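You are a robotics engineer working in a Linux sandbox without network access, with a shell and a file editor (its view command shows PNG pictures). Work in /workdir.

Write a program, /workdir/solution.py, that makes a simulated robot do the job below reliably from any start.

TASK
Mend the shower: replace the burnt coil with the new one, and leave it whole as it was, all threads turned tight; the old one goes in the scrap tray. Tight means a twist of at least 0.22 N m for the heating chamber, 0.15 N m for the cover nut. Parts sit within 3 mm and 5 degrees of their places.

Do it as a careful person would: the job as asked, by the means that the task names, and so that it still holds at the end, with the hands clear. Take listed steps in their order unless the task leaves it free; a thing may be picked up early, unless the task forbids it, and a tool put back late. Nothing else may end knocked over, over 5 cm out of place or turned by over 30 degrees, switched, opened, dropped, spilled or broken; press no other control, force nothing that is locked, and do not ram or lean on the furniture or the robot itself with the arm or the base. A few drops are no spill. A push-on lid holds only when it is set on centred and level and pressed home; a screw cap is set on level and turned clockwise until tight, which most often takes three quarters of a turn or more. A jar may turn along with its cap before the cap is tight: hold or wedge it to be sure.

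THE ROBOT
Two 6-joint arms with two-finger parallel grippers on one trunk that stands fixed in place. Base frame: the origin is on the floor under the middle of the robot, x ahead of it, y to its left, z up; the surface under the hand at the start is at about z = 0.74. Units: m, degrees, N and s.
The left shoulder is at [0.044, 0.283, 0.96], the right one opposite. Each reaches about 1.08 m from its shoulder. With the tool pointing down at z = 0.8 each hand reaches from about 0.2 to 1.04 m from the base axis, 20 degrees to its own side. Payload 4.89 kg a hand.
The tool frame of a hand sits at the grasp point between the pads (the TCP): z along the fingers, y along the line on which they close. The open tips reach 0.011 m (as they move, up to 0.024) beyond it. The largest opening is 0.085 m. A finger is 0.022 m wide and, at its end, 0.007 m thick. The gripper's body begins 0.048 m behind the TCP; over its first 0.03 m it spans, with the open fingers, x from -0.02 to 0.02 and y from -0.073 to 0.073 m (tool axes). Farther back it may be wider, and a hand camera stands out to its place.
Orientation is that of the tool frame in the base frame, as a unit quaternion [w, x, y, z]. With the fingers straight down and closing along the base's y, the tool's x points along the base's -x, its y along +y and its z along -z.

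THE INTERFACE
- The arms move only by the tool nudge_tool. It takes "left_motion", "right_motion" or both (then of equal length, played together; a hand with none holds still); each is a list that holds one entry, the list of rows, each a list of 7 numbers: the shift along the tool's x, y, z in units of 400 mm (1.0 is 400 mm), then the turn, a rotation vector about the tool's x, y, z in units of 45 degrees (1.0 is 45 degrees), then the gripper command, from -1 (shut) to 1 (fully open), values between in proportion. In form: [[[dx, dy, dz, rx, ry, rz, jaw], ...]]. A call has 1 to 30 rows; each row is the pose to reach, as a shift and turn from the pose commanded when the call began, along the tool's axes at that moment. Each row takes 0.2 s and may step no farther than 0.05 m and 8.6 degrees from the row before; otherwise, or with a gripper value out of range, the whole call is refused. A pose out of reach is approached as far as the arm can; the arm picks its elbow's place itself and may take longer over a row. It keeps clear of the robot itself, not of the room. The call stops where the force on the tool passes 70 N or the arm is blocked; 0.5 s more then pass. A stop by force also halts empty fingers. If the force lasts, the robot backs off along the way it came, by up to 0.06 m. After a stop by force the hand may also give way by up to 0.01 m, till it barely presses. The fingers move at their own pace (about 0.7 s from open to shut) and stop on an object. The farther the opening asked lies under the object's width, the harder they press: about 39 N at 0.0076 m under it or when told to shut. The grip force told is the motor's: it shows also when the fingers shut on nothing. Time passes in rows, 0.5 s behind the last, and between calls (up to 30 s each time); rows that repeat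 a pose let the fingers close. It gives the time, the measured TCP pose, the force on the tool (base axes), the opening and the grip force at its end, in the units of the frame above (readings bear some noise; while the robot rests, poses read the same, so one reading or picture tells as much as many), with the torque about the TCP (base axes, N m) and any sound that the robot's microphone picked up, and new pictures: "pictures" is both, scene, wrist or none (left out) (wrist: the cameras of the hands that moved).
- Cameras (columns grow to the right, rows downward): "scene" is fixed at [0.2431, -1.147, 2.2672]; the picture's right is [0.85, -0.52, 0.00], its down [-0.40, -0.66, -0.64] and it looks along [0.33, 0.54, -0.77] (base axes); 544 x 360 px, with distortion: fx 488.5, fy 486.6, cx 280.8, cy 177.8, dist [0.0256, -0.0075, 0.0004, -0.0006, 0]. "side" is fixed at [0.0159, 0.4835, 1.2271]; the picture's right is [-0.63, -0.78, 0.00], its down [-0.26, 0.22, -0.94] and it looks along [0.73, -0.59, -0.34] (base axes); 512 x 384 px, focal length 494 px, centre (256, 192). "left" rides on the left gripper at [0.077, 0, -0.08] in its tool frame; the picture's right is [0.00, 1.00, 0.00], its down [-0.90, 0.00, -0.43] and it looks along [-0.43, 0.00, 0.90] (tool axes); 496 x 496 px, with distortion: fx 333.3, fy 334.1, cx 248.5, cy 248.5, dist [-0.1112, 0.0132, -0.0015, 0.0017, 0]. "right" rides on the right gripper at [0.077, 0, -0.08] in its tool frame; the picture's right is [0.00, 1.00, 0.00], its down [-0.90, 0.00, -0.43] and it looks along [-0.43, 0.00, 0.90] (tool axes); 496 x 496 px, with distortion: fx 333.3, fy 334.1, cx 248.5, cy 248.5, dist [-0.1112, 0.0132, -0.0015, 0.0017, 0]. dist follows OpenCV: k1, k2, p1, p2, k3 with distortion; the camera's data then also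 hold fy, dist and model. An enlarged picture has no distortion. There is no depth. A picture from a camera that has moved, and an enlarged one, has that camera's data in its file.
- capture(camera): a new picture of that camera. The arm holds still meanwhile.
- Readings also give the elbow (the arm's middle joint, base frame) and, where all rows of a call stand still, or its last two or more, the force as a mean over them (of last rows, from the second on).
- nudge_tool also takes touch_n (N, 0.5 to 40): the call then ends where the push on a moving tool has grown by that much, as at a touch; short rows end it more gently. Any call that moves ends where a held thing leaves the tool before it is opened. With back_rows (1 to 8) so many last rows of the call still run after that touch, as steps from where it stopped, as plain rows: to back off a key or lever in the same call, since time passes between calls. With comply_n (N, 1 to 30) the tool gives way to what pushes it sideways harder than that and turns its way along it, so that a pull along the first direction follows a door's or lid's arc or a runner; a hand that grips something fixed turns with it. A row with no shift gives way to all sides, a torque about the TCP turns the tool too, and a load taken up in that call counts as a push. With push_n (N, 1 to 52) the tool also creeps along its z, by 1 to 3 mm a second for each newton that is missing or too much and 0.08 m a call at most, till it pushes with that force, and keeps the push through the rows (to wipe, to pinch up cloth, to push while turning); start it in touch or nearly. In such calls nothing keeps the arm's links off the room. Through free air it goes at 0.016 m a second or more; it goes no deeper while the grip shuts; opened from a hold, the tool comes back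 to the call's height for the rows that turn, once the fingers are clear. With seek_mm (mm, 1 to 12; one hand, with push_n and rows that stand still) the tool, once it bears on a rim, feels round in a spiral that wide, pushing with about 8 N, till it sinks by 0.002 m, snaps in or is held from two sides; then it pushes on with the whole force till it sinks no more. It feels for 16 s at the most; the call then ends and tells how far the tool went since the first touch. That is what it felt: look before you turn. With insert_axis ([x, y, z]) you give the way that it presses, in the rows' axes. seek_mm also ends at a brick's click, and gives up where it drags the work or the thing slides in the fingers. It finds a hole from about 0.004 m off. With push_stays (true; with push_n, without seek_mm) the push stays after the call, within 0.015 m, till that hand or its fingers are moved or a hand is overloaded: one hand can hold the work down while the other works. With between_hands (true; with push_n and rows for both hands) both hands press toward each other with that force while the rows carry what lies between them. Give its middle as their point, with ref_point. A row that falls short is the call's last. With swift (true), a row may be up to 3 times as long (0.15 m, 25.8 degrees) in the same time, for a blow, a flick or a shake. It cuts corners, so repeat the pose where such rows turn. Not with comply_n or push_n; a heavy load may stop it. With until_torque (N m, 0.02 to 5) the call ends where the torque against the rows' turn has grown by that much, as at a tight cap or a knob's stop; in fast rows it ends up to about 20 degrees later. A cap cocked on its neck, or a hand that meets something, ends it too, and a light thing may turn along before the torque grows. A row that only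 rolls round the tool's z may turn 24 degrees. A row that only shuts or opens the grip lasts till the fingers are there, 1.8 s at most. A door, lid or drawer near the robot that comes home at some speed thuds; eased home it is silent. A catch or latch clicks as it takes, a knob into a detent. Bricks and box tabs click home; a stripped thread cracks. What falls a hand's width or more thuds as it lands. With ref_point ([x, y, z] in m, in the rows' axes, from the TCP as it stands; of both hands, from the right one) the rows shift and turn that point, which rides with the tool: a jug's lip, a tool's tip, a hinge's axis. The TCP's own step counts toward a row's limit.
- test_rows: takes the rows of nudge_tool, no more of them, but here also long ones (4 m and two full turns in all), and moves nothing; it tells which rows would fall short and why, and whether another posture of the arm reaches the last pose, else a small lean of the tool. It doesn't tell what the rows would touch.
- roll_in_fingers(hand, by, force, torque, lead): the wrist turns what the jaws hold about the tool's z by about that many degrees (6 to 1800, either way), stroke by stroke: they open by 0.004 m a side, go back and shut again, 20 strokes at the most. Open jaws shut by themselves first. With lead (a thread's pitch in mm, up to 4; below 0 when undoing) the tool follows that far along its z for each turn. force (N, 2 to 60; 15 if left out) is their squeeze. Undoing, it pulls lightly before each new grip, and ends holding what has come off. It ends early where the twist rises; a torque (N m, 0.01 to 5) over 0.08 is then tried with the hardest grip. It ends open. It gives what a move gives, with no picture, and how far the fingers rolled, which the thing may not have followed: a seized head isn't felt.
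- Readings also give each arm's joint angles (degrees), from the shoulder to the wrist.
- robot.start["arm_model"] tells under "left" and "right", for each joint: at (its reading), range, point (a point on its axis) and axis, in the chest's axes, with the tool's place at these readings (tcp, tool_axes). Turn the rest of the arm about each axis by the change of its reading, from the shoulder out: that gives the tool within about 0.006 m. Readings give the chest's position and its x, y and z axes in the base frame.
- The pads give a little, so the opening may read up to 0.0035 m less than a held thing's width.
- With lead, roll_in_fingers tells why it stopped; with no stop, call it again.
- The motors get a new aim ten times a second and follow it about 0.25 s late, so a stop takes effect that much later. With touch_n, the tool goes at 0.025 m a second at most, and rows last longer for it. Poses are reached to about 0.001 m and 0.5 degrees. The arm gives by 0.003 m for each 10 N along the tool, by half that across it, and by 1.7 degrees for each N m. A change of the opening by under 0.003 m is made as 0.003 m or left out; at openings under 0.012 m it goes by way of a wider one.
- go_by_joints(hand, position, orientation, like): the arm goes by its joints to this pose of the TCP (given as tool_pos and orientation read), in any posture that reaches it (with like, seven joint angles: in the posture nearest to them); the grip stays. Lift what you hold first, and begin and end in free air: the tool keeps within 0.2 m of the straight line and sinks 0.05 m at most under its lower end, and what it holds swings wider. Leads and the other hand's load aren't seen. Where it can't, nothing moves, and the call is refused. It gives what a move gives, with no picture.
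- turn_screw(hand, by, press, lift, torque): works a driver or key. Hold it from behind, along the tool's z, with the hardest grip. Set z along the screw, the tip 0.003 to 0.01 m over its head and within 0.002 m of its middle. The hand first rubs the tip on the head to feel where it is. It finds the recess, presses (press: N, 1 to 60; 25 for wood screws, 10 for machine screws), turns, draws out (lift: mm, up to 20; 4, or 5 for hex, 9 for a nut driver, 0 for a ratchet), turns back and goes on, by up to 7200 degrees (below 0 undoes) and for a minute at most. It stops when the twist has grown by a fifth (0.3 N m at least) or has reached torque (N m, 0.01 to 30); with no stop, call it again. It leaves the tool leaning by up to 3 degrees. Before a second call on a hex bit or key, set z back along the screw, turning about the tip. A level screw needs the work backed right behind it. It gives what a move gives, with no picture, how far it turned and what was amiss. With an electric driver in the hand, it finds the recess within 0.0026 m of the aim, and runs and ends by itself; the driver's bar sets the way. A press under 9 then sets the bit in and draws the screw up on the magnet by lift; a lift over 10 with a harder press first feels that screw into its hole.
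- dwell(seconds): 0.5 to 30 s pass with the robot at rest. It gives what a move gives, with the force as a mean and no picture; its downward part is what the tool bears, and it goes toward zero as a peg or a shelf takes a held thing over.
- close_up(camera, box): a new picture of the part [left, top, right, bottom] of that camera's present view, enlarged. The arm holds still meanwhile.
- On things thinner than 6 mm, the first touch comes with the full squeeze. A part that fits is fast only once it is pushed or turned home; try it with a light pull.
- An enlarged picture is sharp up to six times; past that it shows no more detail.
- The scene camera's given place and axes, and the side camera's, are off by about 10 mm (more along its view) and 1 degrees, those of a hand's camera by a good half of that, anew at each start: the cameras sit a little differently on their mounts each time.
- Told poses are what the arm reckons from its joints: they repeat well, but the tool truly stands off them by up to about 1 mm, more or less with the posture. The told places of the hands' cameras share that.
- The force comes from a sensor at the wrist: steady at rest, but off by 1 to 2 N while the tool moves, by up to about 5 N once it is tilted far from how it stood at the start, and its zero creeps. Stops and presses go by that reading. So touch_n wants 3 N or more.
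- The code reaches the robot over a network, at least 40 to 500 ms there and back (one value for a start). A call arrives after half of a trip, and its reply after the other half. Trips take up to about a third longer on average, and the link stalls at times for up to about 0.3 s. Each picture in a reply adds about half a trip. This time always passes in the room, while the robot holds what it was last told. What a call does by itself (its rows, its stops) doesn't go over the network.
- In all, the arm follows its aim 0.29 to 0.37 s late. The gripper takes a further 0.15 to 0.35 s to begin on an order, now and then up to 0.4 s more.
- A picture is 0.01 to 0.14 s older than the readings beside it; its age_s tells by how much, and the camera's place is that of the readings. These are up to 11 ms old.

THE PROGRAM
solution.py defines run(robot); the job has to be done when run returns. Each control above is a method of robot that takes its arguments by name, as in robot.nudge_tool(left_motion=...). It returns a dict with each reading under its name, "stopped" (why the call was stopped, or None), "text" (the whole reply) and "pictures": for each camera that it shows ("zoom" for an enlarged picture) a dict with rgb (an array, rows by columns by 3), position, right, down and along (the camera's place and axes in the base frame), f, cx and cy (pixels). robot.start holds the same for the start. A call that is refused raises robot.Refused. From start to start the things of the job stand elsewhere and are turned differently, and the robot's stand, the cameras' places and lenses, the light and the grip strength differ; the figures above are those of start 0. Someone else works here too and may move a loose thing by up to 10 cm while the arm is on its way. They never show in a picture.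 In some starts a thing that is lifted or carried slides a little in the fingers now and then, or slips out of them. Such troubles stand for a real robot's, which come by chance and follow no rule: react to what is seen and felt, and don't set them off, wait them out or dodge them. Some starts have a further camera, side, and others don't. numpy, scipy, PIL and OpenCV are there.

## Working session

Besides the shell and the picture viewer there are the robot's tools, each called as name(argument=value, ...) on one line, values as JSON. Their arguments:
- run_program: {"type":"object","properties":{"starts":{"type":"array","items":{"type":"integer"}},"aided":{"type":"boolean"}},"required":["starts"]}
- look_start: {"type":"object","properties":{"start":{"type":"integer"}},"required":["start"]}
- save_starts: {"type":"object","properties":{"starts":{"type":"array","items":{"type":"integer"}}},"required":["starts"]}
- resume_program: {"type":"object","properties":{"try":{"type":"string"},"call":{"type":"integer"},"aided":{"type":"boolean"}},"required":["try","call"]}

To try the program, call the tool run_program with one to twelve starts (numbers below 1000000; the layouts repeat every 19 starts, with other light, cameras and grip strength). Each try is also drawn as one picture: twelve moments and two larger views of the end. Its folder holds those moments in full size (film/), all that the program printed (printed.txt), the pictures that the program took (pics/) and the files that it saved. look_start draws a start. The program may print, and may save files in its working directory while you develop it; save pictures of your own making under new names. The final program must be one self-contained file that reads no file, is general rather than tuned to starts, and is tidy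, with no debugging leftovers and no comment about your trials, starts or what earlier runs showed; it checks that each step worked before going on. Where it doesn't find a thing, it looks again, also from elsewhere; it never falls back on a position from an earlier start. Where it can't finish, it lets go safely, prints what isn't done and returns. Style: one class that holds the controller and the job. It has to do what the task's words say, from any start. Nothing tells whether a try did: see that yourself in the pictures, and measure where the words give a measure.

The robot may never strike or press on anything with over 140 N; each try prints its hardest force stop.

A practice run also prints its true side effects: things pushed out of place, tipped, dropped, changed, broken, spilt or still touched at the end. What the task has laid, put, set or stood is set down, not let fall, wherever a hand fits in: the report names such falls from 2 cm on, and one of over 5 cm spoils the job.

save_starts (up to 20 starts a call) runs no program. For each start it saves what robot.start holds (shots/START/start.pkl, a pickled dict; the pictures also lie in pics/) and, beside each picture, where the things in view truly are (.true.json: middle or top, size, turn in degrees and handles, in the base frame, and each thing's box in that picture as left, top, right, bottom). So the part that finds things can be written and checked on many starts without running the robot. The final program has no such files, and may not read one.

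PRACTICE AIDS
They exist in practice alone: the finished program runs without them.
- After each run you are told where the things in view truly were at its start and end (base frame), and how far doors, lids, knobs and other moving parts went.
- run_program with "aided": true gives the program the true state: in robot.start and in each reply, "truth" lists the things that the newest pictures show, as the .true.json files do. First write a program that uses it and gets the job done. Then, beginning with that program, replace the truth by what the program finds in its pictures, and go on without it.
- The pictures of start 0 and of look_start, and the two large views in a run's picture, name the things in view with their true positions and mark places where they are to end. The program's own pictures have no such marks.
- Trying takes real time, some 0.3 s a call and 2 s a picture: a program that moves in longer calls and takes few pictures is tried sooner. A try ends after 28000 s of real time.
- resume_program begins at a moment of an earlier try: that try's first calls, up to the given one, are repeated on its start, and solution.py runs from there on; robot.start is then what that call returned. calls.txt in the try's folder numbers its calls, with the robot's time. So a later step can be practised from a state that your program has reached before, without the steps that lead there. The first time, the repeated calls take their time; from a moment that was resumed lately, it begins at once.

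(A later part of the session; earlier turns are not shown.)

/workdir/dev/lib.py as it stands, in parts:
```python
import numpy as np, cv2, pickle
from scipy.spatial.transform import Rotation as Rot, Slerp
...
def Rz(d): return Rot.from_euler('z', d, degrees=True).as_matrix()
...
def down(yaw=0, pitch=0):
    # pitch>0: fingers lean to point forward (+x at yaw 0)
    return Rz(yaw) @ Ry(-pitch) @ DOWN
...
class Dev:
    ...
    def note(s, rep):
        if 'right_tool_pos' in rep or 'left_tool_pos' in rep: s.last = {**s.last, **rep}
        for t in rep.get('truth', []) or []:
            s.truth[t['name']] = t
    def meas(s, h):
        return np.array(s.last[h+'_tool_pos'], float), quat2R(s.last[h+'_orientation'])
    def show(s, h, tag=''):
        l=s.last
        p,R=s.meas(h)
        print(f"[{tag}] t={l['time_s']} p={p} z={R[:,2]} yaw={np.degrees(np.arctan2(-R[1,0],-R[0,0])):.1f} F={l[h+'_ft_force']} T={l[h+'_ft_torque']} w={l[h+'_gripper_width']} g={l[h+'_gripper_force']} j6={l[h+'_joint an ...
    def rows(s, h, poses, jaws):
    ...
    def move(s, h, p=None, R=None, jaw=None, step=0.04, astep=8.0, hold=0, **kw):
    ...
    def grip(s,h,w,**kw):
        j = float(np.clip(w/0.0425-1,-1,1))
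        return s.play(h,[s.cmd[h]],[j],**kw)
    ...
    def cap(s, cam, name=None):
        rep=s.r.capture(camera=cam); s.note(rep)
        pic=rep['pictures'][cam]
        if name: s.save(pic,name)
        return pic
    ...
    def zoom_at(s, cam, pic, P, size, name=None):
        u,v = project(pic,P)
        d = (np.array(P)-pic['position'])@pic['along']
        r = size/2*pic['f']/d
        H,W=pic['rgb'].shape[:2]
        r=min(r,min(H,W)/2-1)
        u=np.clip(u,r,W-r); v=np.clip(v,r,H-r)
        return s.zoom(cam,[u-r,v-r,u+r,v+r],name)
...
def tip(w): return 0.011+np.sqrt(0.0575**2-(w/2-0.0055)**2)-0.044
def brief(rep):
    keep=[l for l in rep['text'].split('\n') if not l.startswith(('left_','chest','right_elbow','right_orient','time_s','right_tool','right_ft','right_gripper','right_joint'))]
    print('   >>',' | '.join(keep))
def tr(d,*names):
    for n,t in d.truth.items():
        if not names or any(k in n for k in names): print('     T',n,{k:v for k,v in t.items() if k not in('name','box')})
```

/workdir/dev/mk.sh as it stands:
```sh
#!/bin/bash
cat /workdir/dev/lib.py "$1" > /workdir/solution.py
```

run_program(starts=[0], aided=true)

```text
start 0: the program ran to its end; ended at 83 s after 9 calls; force stops 0; side effects: none; picture: runs/003_start0/film.png
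truly, at the start (base frame, m): spray cover middle [0.76, -0.1, 0.859], turned -90.0 degrees; rubber washer middle [0.76, -0.1, 0.907], turned -90.0 degrees; new coil middle [0.783, -0.381, 0.753], turned -135.0 degrees; cover nut middle [0.76, -0.1, 0.921], turned -90.0 degrees; shower scrap top [0.72, 0.23, 0.744], turned -90.0 degrees
truly, at the end (base frame, m): spray cover middle [0.76, -0.1, 0.859], turned -90.0 degrees; rubber washer middle [0.76, -0.1, 0.907], turned -90.0 degrees; new coil middle [0.783, -0.381, 0.753], turned -135.0 degrees; cover nut middle [0.76, -0.1, 0.924], turned 79.0 degrees; shower scrap top [0.72, 0.23, 0.744], turned -90.0 degrees; scrap tray middle [0.72, 0.23, 0.751], turned -90.0 degrees; leaflet middle [0.982, -0.412, 0.873], turned -82.0 degrees
ne
[grip] t=7.1 p=[ 0.7606 -0.0999  0.9396] z=[-0.002  0.004 -1.   ] yaw=0.1 F=[0.7, 2.9, 1.1] T=[0.08, 0.07, -0.01] w=0.0319 g=38.7 j6=14.4 stop=None
[roll] t=82.0 p=[ 0.7594 -0.1     0.9447] z=[-0.0112  0.0091 -0.9999] yaw=169.4 F=[0.8, -1.0, 1.0] T=[0.14, 0.12, -0.01] w=0.0481 g=0.1 j6=-155.1 stop=None
time_s: 82.0
left_tool_pos: [0.5531, 0.2264, 1.1913]
left_orientation: [-0.001, 0.0, 1.0, 0.001]
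left_ft_force: [0.5, -0.4, 0.3]
left_mean force: [0.67, -0.34, 0.05]
left_ft_torque: [0.05, 0.07, 0.0]
left_gripper_width: 0.0853
left_gripper_force: 0.0
left_joint angles: [6.8, 3.2, 0.0, 79.6, 82.7, 90.1, 6.8]
left_elbow: [0.0831, 0.41, 1.384]
right_tool_pos: [0.7594, -0.1, 0.9447]
right_orientation: [-0.004, 0.996, -0.092, -0.006]
right_ft_force: [0.8, -1.0, 1.0]
right_mean force: [0.9, -0.89, 0.84]
right_ft_torque: [0.14, 0.12, -0.01]
right_gripper_width: 0.0481
right_gripper_force: 0.1
right_joint angles: [14.4, 40.9, 0.0, 62.9, 103.3, 89.4, -155.1]
right_elbow: [0.3279, -0.3441, 1.281]
chest position: [-0.0001, 0.0, 0.9599]
chest axes: [[1.0, 0.0, 0.0], [0.0, 1.0, 0.0], [0.0, 0.0, 1.0]]
fingers rolled: -890.0
strokes: 6
['stopped', 'text', 'time_s', 'left_tool_pos', 'left_orientation', 'left_ft_force', 'left_mean force', 'left_ft_torque', 'left_gripper_width', 'left_gripper_force', 'left_joint angles', 'left_elbow', 'right_tool_pos', 'right_orientation', 'right_ft_force', 'right_mean force', 'right_ft_torque', 'right_gripper_width', 'right_gripper_force', 'right_joint angles', 'right_elbow', 'chest position', 'chest axes', 'fingers rolled', 'strokes', 'truth', 'pictures']
     T spray cover {'centre': [0.76, -0.1, 0.859], 'size': [0.13, 0.127, 0.088], 'yaw': -90.0, 'tilt': 0, 'foot_top_z': [0.816, 0.903]}
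     T rubber washer {'centre': [0.76, -0.1, 0.907], 'size': [0.035, 0.035, 0.008], 'yaw': -90.0, 'tilt': 0, 'foot_top_z': [0.903, 0.911]}
     T new coil {'centre': [0.783, -0.381, 0.753], 'size': [0.027, 0.027, 0.051], 'yaw': -135.0, 'tilt': 90, 'foot_top_z': [0.74, 0.767]}
     T cover nut {'centre': [0.76, -0.1, 0.924], 'size': [0.032, 0.032, 0.02], 'yaw': 79.0, 'tilt': 0, 'foot_top_z': [0.914, 0.934]}
     T shower scrap {'top': [0.72, 0.23, 0.744], 'size': [0.124, 0.094], 'yaw': -90.0}
     T leaflet {'centre': [0.982, -0.412, 0.873], 'size': [0.42, 0.193, 0.265], 'yaw': -82.0, 'tilt': 0, 'foot_top_z': [0.74, 1.005]}
     T scrap tray {'centre': [0.72, 0.23, 0.751], 'size': [0.13, 0.1, 0.022], 'yaw': -90.0, 'tilt': 0, 'foot_top_z': [0.74, 0.762]}
```

```bash
cd /workdir; cat >> dev/lib.py <<'E'
def spin(d,h,deg,dz=0.0,jaw=None,astep=22,**kw):
    p0,R0=d.cmd[h]; n=int(np.ceil(abs(deg)/astep)); jaw=d.jaw[h] if jaw is None else jaw
    poses=[(p0+R0[:,2]*dz*k/n, R0@Rz(deg*k/n)) for k in range(1,n+1)]
    rows=[[0,0,float(dz*k/n/0.4),0,0,float(deg*k/n/45),jaw] for k in range(1,n+1)]
    rep=d.r.nudge_tool(**{h+'_motion':[rows]},**kw); d.note(rep); d.jaw[h]=jaw
    d.cmd[h]=d.meas(h) if rep.get('stopped') or 'push_n' in kw else poses[-1]
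    return rep
def J(w): return float(np.clip(w/0.0425-1,-1,1))
E
cat > dev/e3.py <<'E'
def run(robot):
    d=Dev(robot); h='right'
    S=np.array([0.76,-0.1])
    d.move(h,[*S,0.99],down(0),jaw=0.2); d.show(h)
    z=0.915+tip(0.032)
    d.move(h,[*S,z],down(0),step=0.02); d.show(h)
    spin(d,h,135); d.show(h); brief(d.last)
    for k in range(8):
        d.grip(h,0.0); d.show(h,'grip')
        spin(d,h,-45,-0.00015); d.show(h,'45'); 
        spin(d,h,-225,-0.0008); d.show(h,'270'); brief(d.last)
        p,R=d.cmd[h]
        d.move(h,p+[0,0,0.002],hold=3); d.show(h,'pull'); brief(d.last)
        d.cap(h); tr(d,'nut')
        if d.last[h+'_ft_force'][2]>-2: break
        d.move(h,p)
        d.grip(h,0.044)
        spin(d,h,270)
    d.move(h,p+[0,0,0.03],step=0.01); d.show(h,'up')
    pic=d.cap('side'); d.zoom_at('side',pic,[*S,0.92],0.12,'n2s'); tr(d)
E
dev/mk.sh dev/e3.py
```

```text
(no output)
```

run_program(starts=[0], aided=true)

```text
start 0: the program ran to its end; ended at 32 s after 19 calls; force stops 0; side effects: shower knob is still touched; picture: runs/004_start0/film.png
truly, at the start (base frame, m): spray cover middle [0.76, -0.1, 0.859], turned -90.0 degrees; rubber washer middle [0.76, -0.1, 0.907], turned -90.0 degrees; new coil middle [0.783, -0.381, 0.753], turned -135.0 degrees; cover nut middle [0.76, -0.1, 0.921], turned -90.0 degrees; shower scrap top [0.72, 0.23, 0.744], turned -90.0 degrees
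truly, at the end (base frame, m): spray cover middle [0.76, -0.1, 0.859], turned -90.0 degrees; rubber washer middle [0.76, -0.1, 0.907], turned -90.0 degrees; new coil middle [0.783, -0.381, 0.753], turned -135.0 degrees; cover nut middle [0.76, -0.1, 0.923], turned 90.0 degrees; shower scrap top [0.72, 0.23, 0.744], turned -90.0 degrees; scrap tray middle [0.72, 0.23, 0.751], turned -90.0 degrees; leaflet middle [0.982, -0.412, 0.873], turned -82.0 degrees
0.0315 g=38.6 j6=-120.4 stop=None
   >> right joints allow a turn about the tool's z of: [290.0, -50.0]
[pull] t=15.6 p=[ 0.7595 -0.0999  0.9402] z=[-0.0026 -0.0011 -1.    ] yaw=135.1 F=[-3.0, 1.4, -3.7] T=[0.07, -0.13, 0.0] w=0.0315 g=39.1 j6=-120.5 stop=None
   >> right_mean force: [-2.75, 1.51, -3.92] | right joints allow a turn about the tool's z of: [290.0, -50.0]
     T cover nut {'centre': [0.76, -0.1, 0.922], 'size': [0.032, 0.032, 0.02], 'yaw': -180.0, 'tilt': 0, 'foot_top_z': [0.912, 0.932]}
[grip] t=23.9 p=[ 0.7592 -0.1003  0.9403] z=[-0.0018 -0.0008 -1.    ] yaw=-135.2 F=[-2.0, 1.5, 1.6] T=[0.08, 0.07, 0.01] w=0.0315 g=38.3 j6=149.7 stop=None
[45] t=25.3 p=[ 0.7595 -0.1003  0.9405] z=[-0.0028  0.     -1.    ] yaw=-90.3 F=[-2.5, 1.0, 0.3] T=[0.04, 0.01, -0.04] w=0.0315 g=38.8 j6=104.8 stop=None
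[270] t=28.3 p=[ 0.7592 -0.0998  0.9412] z=[-0.0029  0.0034 -1.    ] yaw=134.6 F=[-0.8, 3.7, 0.4] T=[0.05, 0.16, -0.03] w=0.0315 g=39.0 j6=-120.1 stop=None
   >> right joints allow a turn about the tool's z of: [290.0, -50.0]
[pull] t=29.9 p=[ 0.7593 -0.0997  0.9412] z=[-0.0026 -0.0011 -1.    ] yaw=134.8 F=[-4.5, 2.8, -0.7] T=[0.01, 0.12, -0.02] w=0.0315 g=39.4 j6=-120.2 stop=None
   >> right_mean force: [-4.27, 2.89, -0.73] | right joints allow a turn about the tool's z of: [290.0, -50.0]
     T cover nut {'centre': [0.76, -0.1, 0.923], 'size': [0.032, 0.032, 0.02], 'yaw': 90.0, 'tilt': 0, 'foot_top_z': [0.913, 0.933]}
[up] t=31.6 p=[ 0.7591 -0.0998  0.9469] z=[-0.0115 -0.0017 -0.9999] yaw=134.8 F=[7.5, 6.3, -43.8] T=[0.19, -0.1, -0.01] w=0.0319 g=38.8 j6=-120.2 stop=None
     T spray cover {'centre': [0.76, -0.1, 0.859], 'size': [0.13, 0.127, 0.088], 'yaw': -90.0, 'tilt': 0, 'foot_top_z': [0.816, 0.903]}
     T rubber washer {'centre': [0.76, -0.1, 0.907], 'size': [0.035, 0.035, 0.008], 'yaw': -90.0, 'tilt': 0, 'foot_top_z': [0.903, 0.911]}
     T new coil {'centre': [0.783, -0.381, 0.753], 'size': [0.027, 0.027, 0.051], 'yaw': -135.0, 'tilt': 90, 'foot_top_z': [0.74, 0.767]}
     T cover nut {'centre': [0.76, -0.1, 0.923], 'size': [0.032, 0.032, 0.02], 'yaw': 90.0, 'tilt': 0, 'foot_top_z': [0.913, 0.933]}
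     T shower scrap {'top': [0.72, 0.23, 0.744], 'size': [0.124, 0.094], 'yaw': -90.0}
     T scrap tray {'centre': [0.72, 0.23, 0.751], 'size': [0.13, 0.1, 0.022], 'yaw': -90.0, 'tilt': 0, 'foot_top_z': [0.74, 0.762]}
     T leaflet {'centre': [0.982, -0.412, 0.873], 'size': [0.42, 0.193, 0.265], 'yaw': -82.0, 'tilt': 0, 'foot_top_z': [0.74, 1.005]}
```

```bash
cd /workdir; cat runs/004*/printed.txt
```

```text
[] t=3.7 p=[ 0.7599 -0.1006  0.9898] z=[-0.002 -0.    -1.   ] yaw=0.1 F=[0.5, -1.2, 0.2] T=[0.17, 0.08, 0.0] w=0.0512 g=0.0 j6=14.4 stop=None
[] t=5.1 p=[ 0.76   -0.1015  0.9385] z=[-0.004 -0.    -1.   ] yaw=0.1 F=[0.3, 0.4, 0.1] T=[-0.07, 0.06, 0.0] w=0.0512 g=0.0 j6=14.4 stop=None
[] t=7.3 p=[ 0.7603 -0.101   0.9386] z=[-0.0026  0.0011 -1.    ] yaw=-135.0 F=[0.7, 0.5, 0.2] T=[-0.08, 0.09, 0.0] w=0.0512 g=0.1 j6=149.4 stop=None
   >> right joints allow a turn about the tool's z of: [20.0, -320.0]
[grip] t=9.6 p=[ 0.7593 -0.0999  0.9389] z=[-0.0052  0.0022 -1.    ] yaw=-134.9 F=[-2.3, 1.9, 0.7] T=[0.06, 0.13, 0.01] w=0.0315 g=38.5 j6=149.4 stop=None
[45] t=11.0 p=[ 0.7592 -0.0999  0.939 ] z=[-0.0028  0.     -1.    ] yaw=-90.1 F=[-1.9, 2.5, 0.1] T=[0.04, 0.18, -0.04] w=0.0315 g=38.5 j6=104.6 stop=None
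[270] t=14.0 p=[ 0.7594 -0.0999  0.9402] z=[-0.0008 -0.0018 -1.    ] yaw=135.0 F=[-1.6, 3.1, -0.1] T=[0.09, -0.12, -0.02] w=0.0315 g=38.6 j6=-120.4 stop=None
   >> right joints allow a turn about the tool's z of: [290.0, -50.0]
[pull] t=15.6 p=[ 0.7595 -0.0999  0.9402] z=[-0.0026 -0.0011 -1.    ] yaw=135.1 F=[-3.0, 1.4, -3.7] T=[0.07, -0.13, 0.0] w=0.0315 g=39.1 j6=-120.5 stop=None
   >> right_mean force: [-2.75, 1.51, -3.92] | right joints allow a turn about the tool's z of: [290.0, -50.0]
     T cover nut {'centre': [0.76, -0.1, 0.922], 'size': [0.032, 0.032, 0.02], 'yaw': -180.0, 'tilt': 0, 'foot_top_z': [0.912, 0.932]}
[grip] t=23.9 p=[ 0.7592 -0.1003  0.9403] z=[-0.0018 -0.0008 -1.    ] yaw=-135.2 F=[-2.0, 1.5, 1.6] T=[0.08, 0.07, 0.01] w=0.0315 g=38.3 j6=149.7 stop=None
[45] t=25.3 p=[ 0.7595 -0.1003  0.9405] z=[-0.0028  0.     -1.    ] yaw=-90.3 F=[-2.5, 1.0, 0.3] T=[0.04, 0.01, -0.04] w=0.0315 g=38.8 j6=104.8 stop=None
[270] t=28.3 p=[ 0.7592 -0.0998  0.9412] z=[-0.0029  0.0034 -1.    ] yaw=134.6 F=[-0.8, 3.7, 0.4] T=[0.05, 0.16, -0.03] w=0.0315 g=39.0 j6=-120.1 stop=None
   >> right joints allow a turn about the tool's z of: [290.0, -50.0]
[pull] t=29.9 p=[ 0.7593 -0.0997  0.9412] z=[-0.0026 -0.0011 -1.    ] yaw=134.8 F=[-4.5, 2.8, -0.7] T=[0.01, 0.12, -0.02] w=0.0315 g=39.4 j6=-120.2 stop=None
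   >> right_mean force: [-4.27, 2.89, -0.73] | right joints allow a turn about the tool's z of: [290.0, -50.0]
     T cover nut {'centre': [0.76, -0.1, 0.923], 'size': [0.032, 0.032, 0.02], 'yaw': 90.0, 'tilt': 0, 'foot_top_z': [0.913, 0.933]}
[up] t=31.6 p=[ 0.7591 -0.0998  0.9469] z=[-0.0115 -0.0017 -0.9999] yaw=134.8 F=[7.5, 6.3, -43.8] T=[0.19, -0.1, -0.01] w=0.0319 g=38.8 j6=-120.2 stop=None
     T spray cover {'centre': [0.76, -0.1, 0.859], 'size': [0.13, 0.127, 0.088], 'yaw': -90.0, 'tilt': 0, 'foot_top_z': [0.816, 0.903]}
     T rubber washer {'centre': [0.76, -0.1, 0.907], 'size': [0.035, 0.035, 0.008], 'yaw': -90.0, 'tilt': 0, 'foot_top_z': [0.903, 0.911]}
     T new coil {'centre': [0.783, -0.381, 0.753], 'size': [0.027, 0.027, 0.051], 'yaw': -135.0, 'tilt': 90, 'foot_top_z': [0.74, 0.767]}
     T cover nut {'centre': [0.76, -0.1, 0.923], 'size': [0.032, 0.032, 0.02], 'yaw': 90.0, 'tilt': 0, 'foot_top_z': [0.913, 0.933]}
     T shower scrap {'top': [0.72, 0.23, 0.744], 'size': [0.124, 0.094], 'yaw': -90.0}
     T scrap tray {'centre': [0.72, 0.23, 0.751], 'size': [0.13, 0.1, 0.022], 'yaw': -90.0, 'tilt': 0, 'foot_top_z': [0.74, 0.762]}
     T leaflet {'centre': [0.982, -0.412, 0.873], 'size': [0.42, 0.193, 0.265], 'yaw': -82.0, 'tilt': 0, 'foot_top_z': [0.74, 1.005]}
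```

```bash
cd /workdir; sed -i 's/^import numpy as np, cv2, pickle/import numpy as np, cv2, pickle, time\nT0=time.time()/; s/print(f"\[{tag}\] t=/print(f"[{tag}] wall={time.time()-T0:.0f} t=/' dev/lib.py; cat > dev/e4.py <<'E'
def unscrew(d,h,w,pitch,name):
    for k in range(10):
        d.grip(h,0.0); d.show(h,'grip')
        spin(d,h,-300,-pitch*300/360); d.show(h,'300'); brief(d.last)
        p,R=d.cmd[h]
        rep=d.move(h,p+[0,0,0.008],step=0.002,touch_n=6); d.show(h,'pull'); brief(d.last)
        d.cap(h); tr(d,name)
        if not rep['stopped']: return
        d.move(h,p,R,jaw=J(w+0.012),hold=3)
        spin(d,h,300)
def run(robot):
    d=Dev(robot); h='right'
    S=np.array([0.7595,-0.1])
    d.move(h,[*S,0.99],down(0),jaw=0.2); d.show(h)
    z=0.915+tip(0.032)
    d.move(h,[*S,z],down(0),step=0.02); d.show(h)
    spin(d,h,135); d.show(h); brief(d.last)
    unscrew(d,h,0.032,0.00125,'nut')
    p,R=d.cmd[h]
    d.move(h,p+[0,0,0.03],step=0.01,touch_n=8); d.show(h,'up')
    pic=d.cap('side'); d.zoom_at('side',pic,[*S,0.92],0.12,'n2s'); tr(d)
E
dev/mk.sh dev/e4.py
```

```text
(no output)
```

run_program(starts=[0], aided=true)

```text
start 0: the program ran to its end; ended at 103 s after 52 calls; force stops 0; side effects: shower knob is still touched; picture: runs/005_start0/film.png
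truly, at the start (base frame, m): spray cover middle [0.76, -0.1, 0.859], turned -90.0 degrees; rubber washer middle [0.76, -0.1, 0.907], turned -90.0 degrees; new coil middle [0.783, -0.381, 0.753], turned -135.0 degrees; cover nut middle [0.76, -0.1, 0.921], turned -90.0 degrees; shower scrap top [0.72, 0.23, 0.744], turned -90.0 degrees
truly, at the end (base frame, m): spray cover middle [0.76, -0.1, 0.859], turned -90.0 degrees; rubber washer middle [0.76, -0.1, 0.907], turned -90.0 degrees; new coil middle [0.783, -0.381, 0.753], turned -135.0 degrees; heating chamber middle [0.76, -0.1, 0.869], turned -90.0 degrees; cover nut middle [0.761, -0.102, 0.966], turned 150.0 degrees; shower scrap top [0.72, 0.23, 0.744], turned -90.0 degrees; scrap tray middle [0.72, 0.23, 0.751], turned -90.0 degrees; leaflet middle [0.982, -0.412, 0.873], turned -82.0 degrees
right hand): the force on the tool changed by as much as was asked; the commanded pose now lies on the row's line, as far along as the tool got
   >> right joints allow a turn about the tool's z of: [320.0, -20.0] | stopped in row 4 (right hand): the force on the tool changed by as much as was asked; the commanded pose now lies on the row's line, as far along as the tool got
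     T cover nut {'centre': [0.76, -0.1, 0.928], 'size': [0.032, 0.032, 0.02], 'yaw': -150.0, 'tilt': 0, 'foot_top_z': [0.918, 0.938]}
[grip] wall=247 t=94.9 p=[ 0.7593 -0.0999  0.9465] z=[ 0.01    0.0019 -0.9999] yaw=-135.4 F=[-3.7, 1.9, 0.5] T=[0.17, -0.03, -0.02] w=0.0315 g=38.7 j6=149.9 stop=None
[300] wall=265 t=98.5 p=[ 0.7597 -0.1001  0.9469] z=[ 0.0062  0.0012 -1.    ] yaw=164.7 F=[-4.3, 1.4, 0.8] T=[0.13, 0.15, 0.01] w=0.0315 g=39.0 j6=-150.1 stop=None
   >> right joints allow a turn about the tool's z of: [320.0, -20.0]
[pull] wall=270 t=100.4 p=[ 0.7609 -0.1012  0.9546] z=[ 0.0116 -0.0036 -0.9999] yaw=164.7 F=[-0.3, -0.1, 0.1] T=[0.02, -0.04, -0.02] w=0.0315 g=39.1 j6=-150.1 stop=None
   >> right joints allow a turn about the tool's z of: [320.0, -20.0]
     T cover nut {'centre': [0.762, -0.101, 0.936], 'size': [0.032, 0.032, 0.02], 'yaw': 150.0, 'tilt': 1, 'foot_top_z': [0.926, 0.947]}
[up] wall=274 t=102.6 p=[ 0.7605 -0.1014  0.9844] z=[ 0.0116 -0.0036 -0.9999] yaw=164.7 F=[0.8, -0.1, -0.5] T=[0.01, 0.12, -0.02] w=0.0315 g=39.3 j6=-150.1 stop=None
     T spray cover {'centre': [0.76, -0.1, 0.859], 'size': [0.13, 0.127, 0.088], 'yaw': -90.0, 'tilt': 0, 'foot_top_z': [0.816, 0.903]}
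     T rubber washer {'centre': [0.76, -0.1, 0.907], 'size': [0.035, 0.035, 0.008], 'yaw': -90.0, 'tilt': 0, 'foot_top_z': [0.903, 0.911]}
     T new coil {'centre': [0.783, -0.381, 0.753], 'size': [0.027, 0.027, 0.051], 'yaw': -135.0, 'tilt': 90, 'foot_top_z': [0.74, 0.767]}
     T cover nut {'centre': [0.761, -0.102, 0.966], 'size': [0.032, 0.032, 0.02], 'yaw': 150.0, 'tilt': 1, 'foot_top_z': [0.956, 0.977]}
     T shower scrap {'top': [0.72, 0.23, 0.744], 'size': [0.124, 0.094], 'yaw': -90.0}
     T scrap tray {'centre': [0.72, 0.23, 0.751], 'size': [0.13, 0.1, 0.022], 'yaw': -90.0, 'tilt': 0, 'foot_top_z': [0.74, 0.762]}
     T leaflet {'centre': [0.982, -0.412, 0.873], 'size': [0.42, 0.193, 0.265], 'yaw': -82.0, 'tilt': 0, 'foot_top_z': [0.74, 1.005]}
     T heating chamber {'centre': [0.76, -0.1, 0.869], 'size': [0.053, 0.053, 0.108], 'yaw': -90.0, 'tilt': 0, 'foot_top_z': [0.815, 0.923]}
```

```bash
cd /workdir; cat runs/005*/printed.txt; tail -5 runs/005*/calls.txt
```

```text
[] wall=3 t=2.9 p=[ 0.7596 -0.1007  0.9895] z=[-0.004 -0.002 -1.   ] yaw=0.1 F=[0.3, -1.4, 0.2] T=[0.21, 0.03, 0.01] w=0.0512 g=0.0 j6=14.4 stop=None
[] wall=4 t=4.3 p=[ 0.7597 -0.1006  0.9386] z=[-0.004 -0.    -1.   ] yaw=0.1 F=[0.3, -0.1, 0.6] T=[0.01, 0.05, 0.0] w=0.0512 g=0.0 j6=14.4 stop=None
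[] wall=5 t=6.5 p=[ 0.7597 -0.1005  0.9385] z=[-0.0026  0.0011 -1.    ] yaw=-135.0 F=[0.2, -0.2, 0.8] T=[0.03, 0.02, -0.01] w=0.0512 g=0.1 j6=149.5 stop=None
   >> right joints allow a turn about the tool's z of: [20.0, -320.0]
[grip] wall=11 t=8.8 p=[ 0.7592 -0.1001  0.9387] z=[-0.0052  0.0022 -1.    ] yaw=-135.0 F=[-1.1, 1.9, 0.8] T=[0.02, 0.14, 0.0] w=0.0315 g=38.9 j6=149.5 stop=None
[300] wall=27 t=12.4 p=[ 0.7593 -0.0998  0.9398] z=[-0.0042 -0.0015 -1.    ] yaw=165.2 F=[-2.5, 0.9, 0.4] T=[-0.01, 0.03, -0.01] w=0.0315 g=38.5 j6=-150.7 stop=None
   >> right joints allow a turn about the tool's z of: [320.0, -20.0]
[pull] wall=34 t=14.0 p=[ 0.7593 -0.0998  0.9398] z=[-0.0042 -0.0015 -1.    ] yaw=165.5 F=[-0.2, 0.4, -1.0] T=[0.0, 0.11, 0.0] w=0.0315 g=38.8 j6=-150.9 stop=stopped in row 4 (right hand): the force on the tool changed by as much as was asked; the commanded pose now lies on the row's line, as far along as the tool got
   >> right joints allow a turn about the tool's z of: [320.0, -20.0] | stopped in row 4 (right hand): the force on the tool changed by as much as was asked; the commanded pose now lies on the row's line, as far along as the tool got
     T cover nut {'centre': [0.76, -0.1, 0.922], 'size': [0.032, 0.032, 0.02], 'yaw': -149.0, 'tilt': 0, 'foot_top_z': [0.912, 0.932]}
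[grip] wall=44 t=21.0 p=[ 0.7596 -0.0997  0.94  ] z=[ 0.0029  0.0034 -1.    ] yaw=-135.5 F=[-1.0, 1.8, 0.7] T=[0.03, 0.15, 0.02] w=0.0313 g=38.8 j6=150.0 stop=None
[300] wall=61 t=24.6 p=[ 0.7593 -0.0999  0.9409] z=[ 0.004  -0.0005 -1.    ] yaw=164.5 F=[1.2, 1.9, 0.6] T=[-0.24, 0.26, -0.03] w=0.0313 g=38.7 j6=-149.9 stop=None
   >> right joints allow a turn about the tool's z of: [320.0, -20.0]
[pull] wall=67 t=26.1 p=[ 0.7594 -0.0998  0.9409] z=[ 0.004  -0.0005 -1.    ] yaw=164.5 F=[0.3, 0.5, -1.4] T=[-0.06, 0.16, 0.0] w=0.0313 g=38.6 j6=-149.9 stop=stopped in row 4 (right hand): the force on the tool changed by as much as was asked; the commanded pose now lies on the row's line, as far along as the tool got
   >> right joints allow a turn about the tool's z of: [320.0, -20.0] | stopped in row 4 (right hand): the force on the tool changed by as much as was asked; the commanded pose now lies on the row's line, as far along as the tool got
     T cover nut {'centre': [0.76, -0.1, 0.923], 'size': [0.032, 0.032, 0.02], 'yaw': 150.0, 'tilt': 0, 'foot_top_z': [0.913, 0.933]}
[grip] wall=79 t=33.1 p=[ 0.7595 -0.0999  0.9414] z=[-0.0015  0.0037 -1.    ] yaw=-135.0 F=[-1.3, 2.1, 0.5] T=[0.06, 0.15, 0.0] w=0.0315 g=38.8 j6=149.5 stop=None
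[300] wall=95 t=36.7 p=[ 0.7595 -0.0999  0.9424] z=[-0.006   0.0008 -1.    ] yaw=164.9 F=[-3.8, 0.8, 2.7] T=[0.04, 0.0, -0.03] w=0.0315 g=38.4 j6=-150.4 stop=None
   >> right joints allow a turn about the tool's z of: [320.0, -20.0]
[pull] wall=101 t=38.3 p=[ 0.7594 -0.0999  0.9424] z=[-0.004   0.0005 -1.    ] yaw=164.9 F=[-1.0, 0.1, -0.5] T=[0.03, -0.02, -0.01] w=0.0315 g=39.0 j6=-150.5 stop=stopped in row 5 (right hand): the force on the tool changed by as much as was asked; the commanded pose now lies on the row's line, as far along as the tool got
   >> right joints allow a turn about the tool's z of: [320.0, -20.0] | stopped in row 5 (right hand): the force on the tool changed by as much as was asked; the commanded pose now lies on the row's line, as far along as the tool got
     T cover nut {'centre': [0.76, -0.1, 0.924], 'size': [0.032, 0.032, 0.02], 'yaw': 89.0, 'tilt': 0, 'foot_top_z': [0.914, 0.934]}
[grip] wall=111 t=45.1 p=[ 0.7595 -0.1     0.9418] z=[ 0.0055  0.0023 -1.    ] yaw=-134.8 F=[-0.9, 2.8, 0.0] T=[0.1, 0.01, -0.02] w=0.0315 g=38.6 j6=149.4 stop=None
[300] wall=125 t=48.7 p=[ 0.7597 -0.1     0.9429] z=[ 0.0017 -0.0022 -1.    ] yaw=165.1 F=[-2.3, 1.8, 0.3] T=[-0.07, 0.2, -0.04] w=0.0315 g=39.1 j6=-150.5 stop=None
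   >> right joints allow a turn about the tool's z of: [320.0, -20.0]
[pull] wall=130 t=50.3 p=[ 0.7597 -0.0999  0.9429] z=[ 0.0037 -0.0025 -1.    ] yaw=165.4 F=[-0.5, 0.5, -1.2] T=[0.06, 0.02, -0.01] w=0.0315 g=38.9 j6=-150.7 stop=stopped in row 4 (right hand): the force on the tool changed by as much as was asked; the commanded pose now lies on the row's line, as far along as the tool got
   >> right joints allow a turn about the tool's z of: [320.0, -20.0] | stopped in row 4 (right hand): the force on the tool changed by as much as was asked; the commanded pose now lies on the row's line, as far along as the tool got
     T cover nut {'centre': [0.76, -0.1, 0.925], 'size': [0.032, 0.032, 0.02], 'yaw': 30.0, 'tilt': 0, 'foot_top_z': [0.915, 0.935]}
[grip] wall=143 t=57.8 p=[ 0.7588 -0.1006  0.9435] z=[-0.0023  0.0055 -1.    ] yaw=-135.3 F=[-3.0, 0.9, 2.3] T=[0.05, 0.04, 0.01] w=0.0315 g=38.8 j6=149.8 stop=None
[300] wall=160 t=61.4 p=[ 0.7588 -0.0998  0.9446] z=[-0.0037  0.0025 -1.    ] yaw=164.8 F=[-5.1, 2.6, 3.1] T=[-0.2, 0.1, -0.02] w=0.0315 g=38.3 j6=-150.3 stop=None
   >> right joints allow a turn about the tool's z of: [320.0, -20.0]
[pull] wall=167 t=63.0 p=[ 0.7588 -0.0998  0.9446] z=[-0.0057  0.0028 -1.    ] yaw=165.1 F=[-2.8, 1.2, -0.3] T=[0.06, 0.04, -0.02] w=0.0315 g=38.8 j6=-150.7 stop=stopped in row 5 (right hand): the force on the tool changed by as much as was asked; the commanded pose now lies on the row's line, as far along as the tool got
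   >> right joints allow a turn about the tool's z of: [320.0, -20.0] | stopped in row 5 (right hand): the force on the tool changed by as much as was asked; the commanded pose now lies on the row's line, as far along as the tool got
     T cover nut {'centre': [0.76, -0.1, 0.926], 'size': [0.032, 0.032, 0.02], 'yaw': -30.0, 'tilt': 0, 'foot_top_z': [0.916, 0.936]}
[grip] wall=178 t=69.9 p=[ 0.7595 -0.0998  0.9445] z=[ 0.0074  0.003  -1.    ] yaw=-135.4 F=[-1.5, 1.4, 1.0] T=[0.08, 0.09, 0.01] w=0.0315 g=39.1 j6=150.0 stop=None
[300] wall=193 t=73.5 p=[ 0.7595 -0.0999  0.9454] z=[ 0. -0. -1.] yaw=164.3 F=[-2.0, 0.5, 2.6] T=[-0.05, 0.29, -0.03] w=0.0315 g=38.6 j6=-149.7 stop=None
   >> right joints allow a turn about the tool's z of: [320.0, -20.0]
[pull] wall=198 t=75.0 p=[ 0.7596 -0.0999  0.9454] z=[ 0.0003  0.002  -1.    ] yaw=164.5 F=[-2.7, 0.5, -1.3] T=[0.12, 0.14, -0.01] w=0.0315 g=38.3 j6=-149.9 stop=stopped in row 4 (right hand): the force on the tool changed by as much as was asked; the commanded pose now lies on the row's line, as far along as the tool got
   >> right joints allow a turn about the tool's z of: [320.0, -20.0] | stopped in row 4 (right hand): the force on the tool changed by as much as was asked; the commanded pose now lies on the row's line, as far along as the tool got
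     T cover nut {'centre': [0.76, -0.1, 0.927], 'size': [0.032, 0.032, 0.02], 'yaw': -91.0, 'tilt': 0, 'foot_top_z': [0.917, 0.937]}
[grip] wall=211 t=83.0 p=[ 0.7592 -0.1001  0.9454] z=[ 0.0055  0.0023 -1.    ] yaw=-134.9 F=[-2.5, 1.0, 1.4] T=[0.2, 0.1, 0.01] w=0.0315 g=38.4 j6=149.5 stop=None
[300] wall=229 t=86.6 p=[ 0.7591 -0.0999  0.9463] z=[-0.002   0.0003 -1.    ] yaw=164.9 F=[-4.2, 3.9, 1.6] T=[0.1, 0.2, -0.04] w=0.0315 g=39.1 j6=-150.5 stop=None
   >> right joints allow a turn about the tool's z of: [320.0, -20.0]
[pull] wall=235 t=88.0 p=[ 0.7591 -0.0998  0.9464] z=[-0.0042 -0.0015 -1.    ] yaw=165.4 F=[-3.3, 0.6, -0.4] T=[0.09, 0.06, -0.04] w=0.0315 g=39.0 j6=-150.9 stop=stopped in row 4 (right hand): the force on the tool changed by as much as was asked; the commanded pose now lies on the row's line, as far along as the tool got
   >> right joints allow a turn about the tool's z of: [320.0, -20.0] | stopped in row 4 (right hand): the force on the tool changed by as much as was asked; the commanded pose now lies on the row's line, as far along as the tool got
     T cover nut {'centre': [0.76, -0.1, 0.928], 'size': [0.032, 0.032, 0.02], 'yaw': -150.0, 'tilt': 0, 'foot_top_z': [0.918, 0.938]}
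[grip] wall=247 t=94.9 p=[ 0.7593 -0.0999  0.9465] z=[ 0.01    0.0019 -0.9999] yaw=-135.4 F=[-3.7, 1.9, 0.5] T=[0.17, -0.03, -0.02] w=0.0315 g=38.7 j6=149.9 stop=None
[300] wall=265 t=98.5 p=[ 0.7597 -0.1001  0.9469] z=[ 0.0062  0.0012 -1.    ] yaw=164.7 F=[-4.3, 1.4, 0.8] T=[0.13, 0.15, 0.01] w=0.0315 g=39.0 j6=-150.1 stop=None
   >> right joints allow a turn about the tool's z of: [320.0, -20.0]
[pull] wall=270 t=100.4 p=[ 0.7609 -0.1012  0.9546] z=[ 0.0116 -0.0036 -0.9999] yaw=164.7 F=[-0.3, -0.1, 0.1] T=[0.02, -0.04, -0.02] w=0.0315 g=39.1 j6=-150.1 stop=None
   >> right joints allow a turn about the tool's z of: [320.0, -20.0]
     T cover nut {'centre': [0.762, -0.101, 0.936], 'size': [0.032, 0.032, 0.02], 'yaw': 150.0, 'tilt': 1, 'foot_top_z': [0.926, 0.947]}
[up] wall=274 t=102.6 p=[ 0.7605 -0.1014  0.9844] z=[ 0.0116 -0.0036 -0.9999] yaw=164.7 F=[0.8, -0.1, -0.5] T=[0.01, 0.12, -0.02] w=0.0315 g=39.3 j6=-150.1 stop=None
     T spray cover {'centre': [0.76, -0.1, 0.859], 'size': [0.13, 0.127, 0.088], 'yaw': -90.0, 'tilt': 0, 'foot_top_z': [0.816, 0.903]}
     T rubber washer {'centre': [0.76, -0.1, 0.907], 'size': [0.035, 0.035, 0.008], 'yaw': -90.0, 'tilt': 0, 'foot_top_z': [0.903, 0.911]}
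     T new coil {'centre': [0.783, -0.381, 0.753], 'size': [0.027, 0.027, 0.051], 'yaw': -135.0, 'tilt': 90, 'foot_top_z': [0.74, 0.767]}
     T cover nut {'centre': [0.761, -0.102, 0.966], 'size': [0.032, 0.032, 0.02], 'yaw': 150.0, 'tilt': 1, 'foot_top_z': [0.956, 0.977]}
     T shower scrap {'top': [0.72, 0.23, 0.744], 'size': [0.124, 0.094], 'yaw': -90.0}
     T scrap tray {'centre': [0.72, 0.23, 0.751], 'size': [0.13, 0.1, 0.022], 'yaw': -90.0, 'tilt': 0, 'foot_top_z': [0.74, 0.762]}
     T leaflet {'centre': [0.982, -0.412, 0.873], 'size': [0.42, 0.193, 0.265], 'yaw': -82.0, 'tilt': 0, 'foot_top_z': [0.74, 1.005]}
     T heating chamber {'centre': [0.76, -0.1, 0.869], 'size': [0.053, 0.053, 0.108], 'yaw': -90.0, 'tilt': 0, 'foot_top_z': [0.815, 0.923]}
48 100.4 s nudge_tool
49 100.5 s capture
50 102.6 s nudge_tool
51 102.7 s capture
52 102.9 s close_up
```

```bash
cd /workdir; cat > dev/e5.py <<'E'
def look(d,h,P,name,size=0.1,dz=0.07,yaw=0):
    d.move(h,[P[0],P[1],P[2]+dz],down(yaw))
    pic=d.cap(h,name); d.zoom_at(h,pic,P,size,name+'z')
def put(d,h,xy,zend,w,yaw=0,zc=1.0):
    p,R=d.cmd[h]
    d.move(h,[p[0],p[1],max(zc,p[2])])
    d.move(h,[*xy,max(zc,p[2])],down(yaw))
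    d.move(h,[*xy,zend+0.012]); d.show(h,'above')
    d.move(h,[*xy,zend-0.006],step=0.003,touch_n=4); d.show(h,'touch')
    d.grip(h,w+0.015); d.show(h,'open')
    p,R=d.cmd[h]
    d.move(h,p+[0,0,0.05])
def run(robot):
    d=Dev(robot); h='right'; d.jaw[h]=-1
    S=np.array([0.7595,-0.1])
    pic=d.cap(h,'nut_held'); d.zoom_at(h,pic,d.meas(h)[0]-[0,0,0.02],0.07,'nut_heldz')
    put(d,h,(0.60,0.05),0.74+0.028,0.032)
    look(d,h,[0.60,0.05,0.76],'nut_parked'); tr(d,'nut')
    d.move(h,[0.6,0.05,1.0],jaw=J(0.055))
    look(d,h,[*S,0.91],'washer_on',size=0.07,dz=0.06); tr(d,'washer')
    d.move(h,[*S,0.9045+tip(0.035)],step=0.02); d.show(h)
    d.grip(h,0.031); d.show(h,'grip washer')
    p,R=d.cmd[h]
    d.move(h,p+[0,0,0.03],step=0.004,touch_n=8); d.show(h,'up')
    pic=d.cap(h,'w_held'); d.zoom_at(h,pic,d.meas(h)[0]-[0,0,0.02],0.07,'w_heldz'); tr(d,'washer')
    put(d,h,(0.60,-0.03),0.74+0.0015+tip(0.035),0.035)
    look(d,h,[0.60,-0.03,0.748],'w_parked'); tr(d,'washer')
    d.move(h,[0.6,-0.03,1.0],jaw=J(0.06))
    look(d,h,[*S,0.903],'cover_on',size=0.07,dz=0.06)
    d.move(h,[*S,0.891+tip(0.04)],step=0.02); d.show(h)
    d.grip(h,0.0); d.show(h,'grip cover')
    p,R=d.cmd[h]
    d.move(h,p+[0,0,0.03],step=0.004,touch_n=20); d.show(h,'up')
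    d.move(h,p+[0,0,0.125],step=0.02); d.show(h,'up')
    pic=d.cap(h,'c_held'); d.zoom_at(h,pic,d.meas(h)[0]-[0,0,0.02],0.07,'c_heldz'); tr(d)
    pic=d.cap('side'); d.zoom_at('side',pic,[*S,0.92],0.3,'c_side'); tr(d)
    put(d,h,(0.56,-0.2),p[2]-0.076,0.04)
    look(d,h,[0.56,-0.2,0.828],'c_parked'); tr(d,'cover')
    d.move(h,[0.56,-0.2,1.0],jaw=1)
    look(d,h,[*S,0.88],'disc_on',size=0.12,dz=0.09); tr(d)
    pic=d.cap('side'); d.zoom_at('side',pic,[*S,0.87],0.16,'disc_side')
    d.move(h,[0.66,-0.1,0.92],down(0,50)); d.show('right')
    pic=d.cap('right','disc_front')
    d.zoom_at('right',pic,[0.76,-0.1,0.87],0.14,'disc_frontz'); tr(d)
E
dev/mk.sh dev/e5.py
```

```text
(no output)
```

resume_program(try="005_start0", call=50, aided=true)

```text
start 0: the program ran to its end; ended at 172 s after 59 calls; force stops 0; side effects: none; picture: runs/006_start0/film.png
truly, at the start (base frame, m): spray cover middle [0.76, -0.1, 0.859], turned -90.0 degrees; rubber washer middle [0.76, -0.1, 0.907], turned -90.0 degrees; new coil middle [0.783, -0.381, 0.753], turned -135.0 degrees; cover nut middle [0.76, -0.1, 0.921], turned -90.0 degrees; shower scrap top [0.72, 0.23, 0.744], turned -90.0 degrees
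truly, at the end (base frame, m): scale sieve middle [0.76, -0.1, 0.879], turned -90.0 degrees; spray cover middle [0.561, -0.2, 0.784], turned -90.0 degrees; rubber washer middle [0.601, -0.03, 0.744], turned -90.0 degrees; new coil middle [0.783, -0.381, 0.753], turned -135.0 degrees; heating chamber middle [0.76, -0.1, 0.869], turned -90.0 degrees; cover nut middle [0.601, 0.051, 0.75], turned -15.0 degrees; shower scrap top [0.72, 0.23, 0.744], turned -90.0 degrees; scrap tray middle [0.72, 0.23, 0.751], turned -90.0 degrees
ver {'centre': [0.561, -0.2, 0.784], 'size': [0.13, 0.127, 0.088], 'yaw': -90.0, 'tilt': 0, 'foot_top_z': [0.74, 0.827]}
     T rubber washer {'centre': [0.601, -0.03, 0.744], 'size': [0.035, 0.035, 0.008], 'yaw': -90.0, 'tilt': 0, 'foot_top_z': [0.74, 0.748]}
     T new coil {'centre': [0.783, -0.381, 0.753], 'size': [0.027, 0.027, 0.051], 'yaw': -135.0, 'tilt': 90, 'foot_top_z': [0.74, 0.767]}
     T cover nut {'centre': [0.601, 0.051, 0.75], 'size': [0.032, 0.032, 0.02], 'yaw': -15.0, 'tilt': 0, 'foot_top_z': [0.74, 0.76]}
     T shower scrap {'top': [0.72, 0.23, 0.744], 'size': [0.124, 0.094], 'yaw': -90.0}
     T scrap tray {'centre': [0.72, 0.23, 0.751], 'size': [0.13, 0.1, 0.022], 'yaw': -90.0, 'tilt': 0, 'foot_top_z': [0.74, 0.762]}
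     T leaflet {'centre': [0.982, -0.412, 0.873], 'size': [0.42, 0.193, 0.265], 'yaw': -82.0, 'tilt': 0, 'foot_top_z': [0.74, 1.005]}
     T heating chamber {'centre': [0.76, -0.1, 0.869], 'size': [0.053, 0.053, 0.108], 'yaw': -90.0, 'tilt': 0, 'foot_top_z': [0.815, 0.923]}
     T scale sieve {'centre': [0.76, -0.1, 0.879], 'size': [0.044, 0.044, 0.012], 'yaw': -90.0, 'tilt': 0, 'foot_top_z': [0.873, 0.885]}
[] wall=337 t=171.3 p=[ 0.6599 -0.101   0.9201] z=[ 0.7667 -0.0017 -0.6421] yaw=-0.3 F=[0.6, -0.1, 1.9] T=[0.07, 0.22, -0.07] w=0.0853 g=0.0 j6=15.3 stop=None
     T spray cover {'centre': [0.561, -0.2, 0.784], 'size': [0.13, 0.127, 0.088], 'yaw': -90.0, 'tilt': 0, 'foot_top_z': [0.74, 0.827]}
     T rubber washer {'centre': [0.601, -0.03, 0.744], 'size': [0.035, 0.035, 0.008], 'yaw': -90.0, 'tilt': 0, 'foot_top_z': [0.74, 0.748]}
     T new coil {'centre': [0.783, -0.381, 0.753], 'size': [0.027, 0.027, 0.051], 'yaw': -135.0, 'tilt': 90, 'foot_top_z': [0.74, 0.767]}
     T cover nut {'centre': [0.601, 0.051, 0.75], 'size': [0.032, 0.032, 0.02], 'yaw': -15.0, 'tilt': 0, 'foot_top_z': [0.74, 0.76]}
     T shower scrap {'top': [0.72, 0.23, 0.744], 'size': [0.124, 0.094], 'yaw': -90.0}
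     T scrap tray {'centre': [0.72, 0.23, 0.751], 'size': [0.13, 0.1, 0.022], 'yaw': -90.0, 'tilt': 0, 'foot_top_z': [0.74, 0.762]}
     T leaflet {'centre': [0.982, -0.412, 0.873], 'size': [0.42, 0.193, 0.265], 'yaw': -82.0, 'tilt': 0, 'foot_top_z': [0.74, 1.005]}
     T heating chamber {'centre': [0.76, -0.1, 0.869], 'size': [0.053, 0.053, 0.108], 'yaw': -90.0, 'tilt': 0, 'foot_top_z': [0.815, 0.923]}
     T scale sieve {'centre': [0.76, -0.1, 0.879], 'size': [0.044, 0.044, 0.012], 'yaw': -90.0, 'tilt': 0, 'foot_top_z': [0.873, 0.885]}
```

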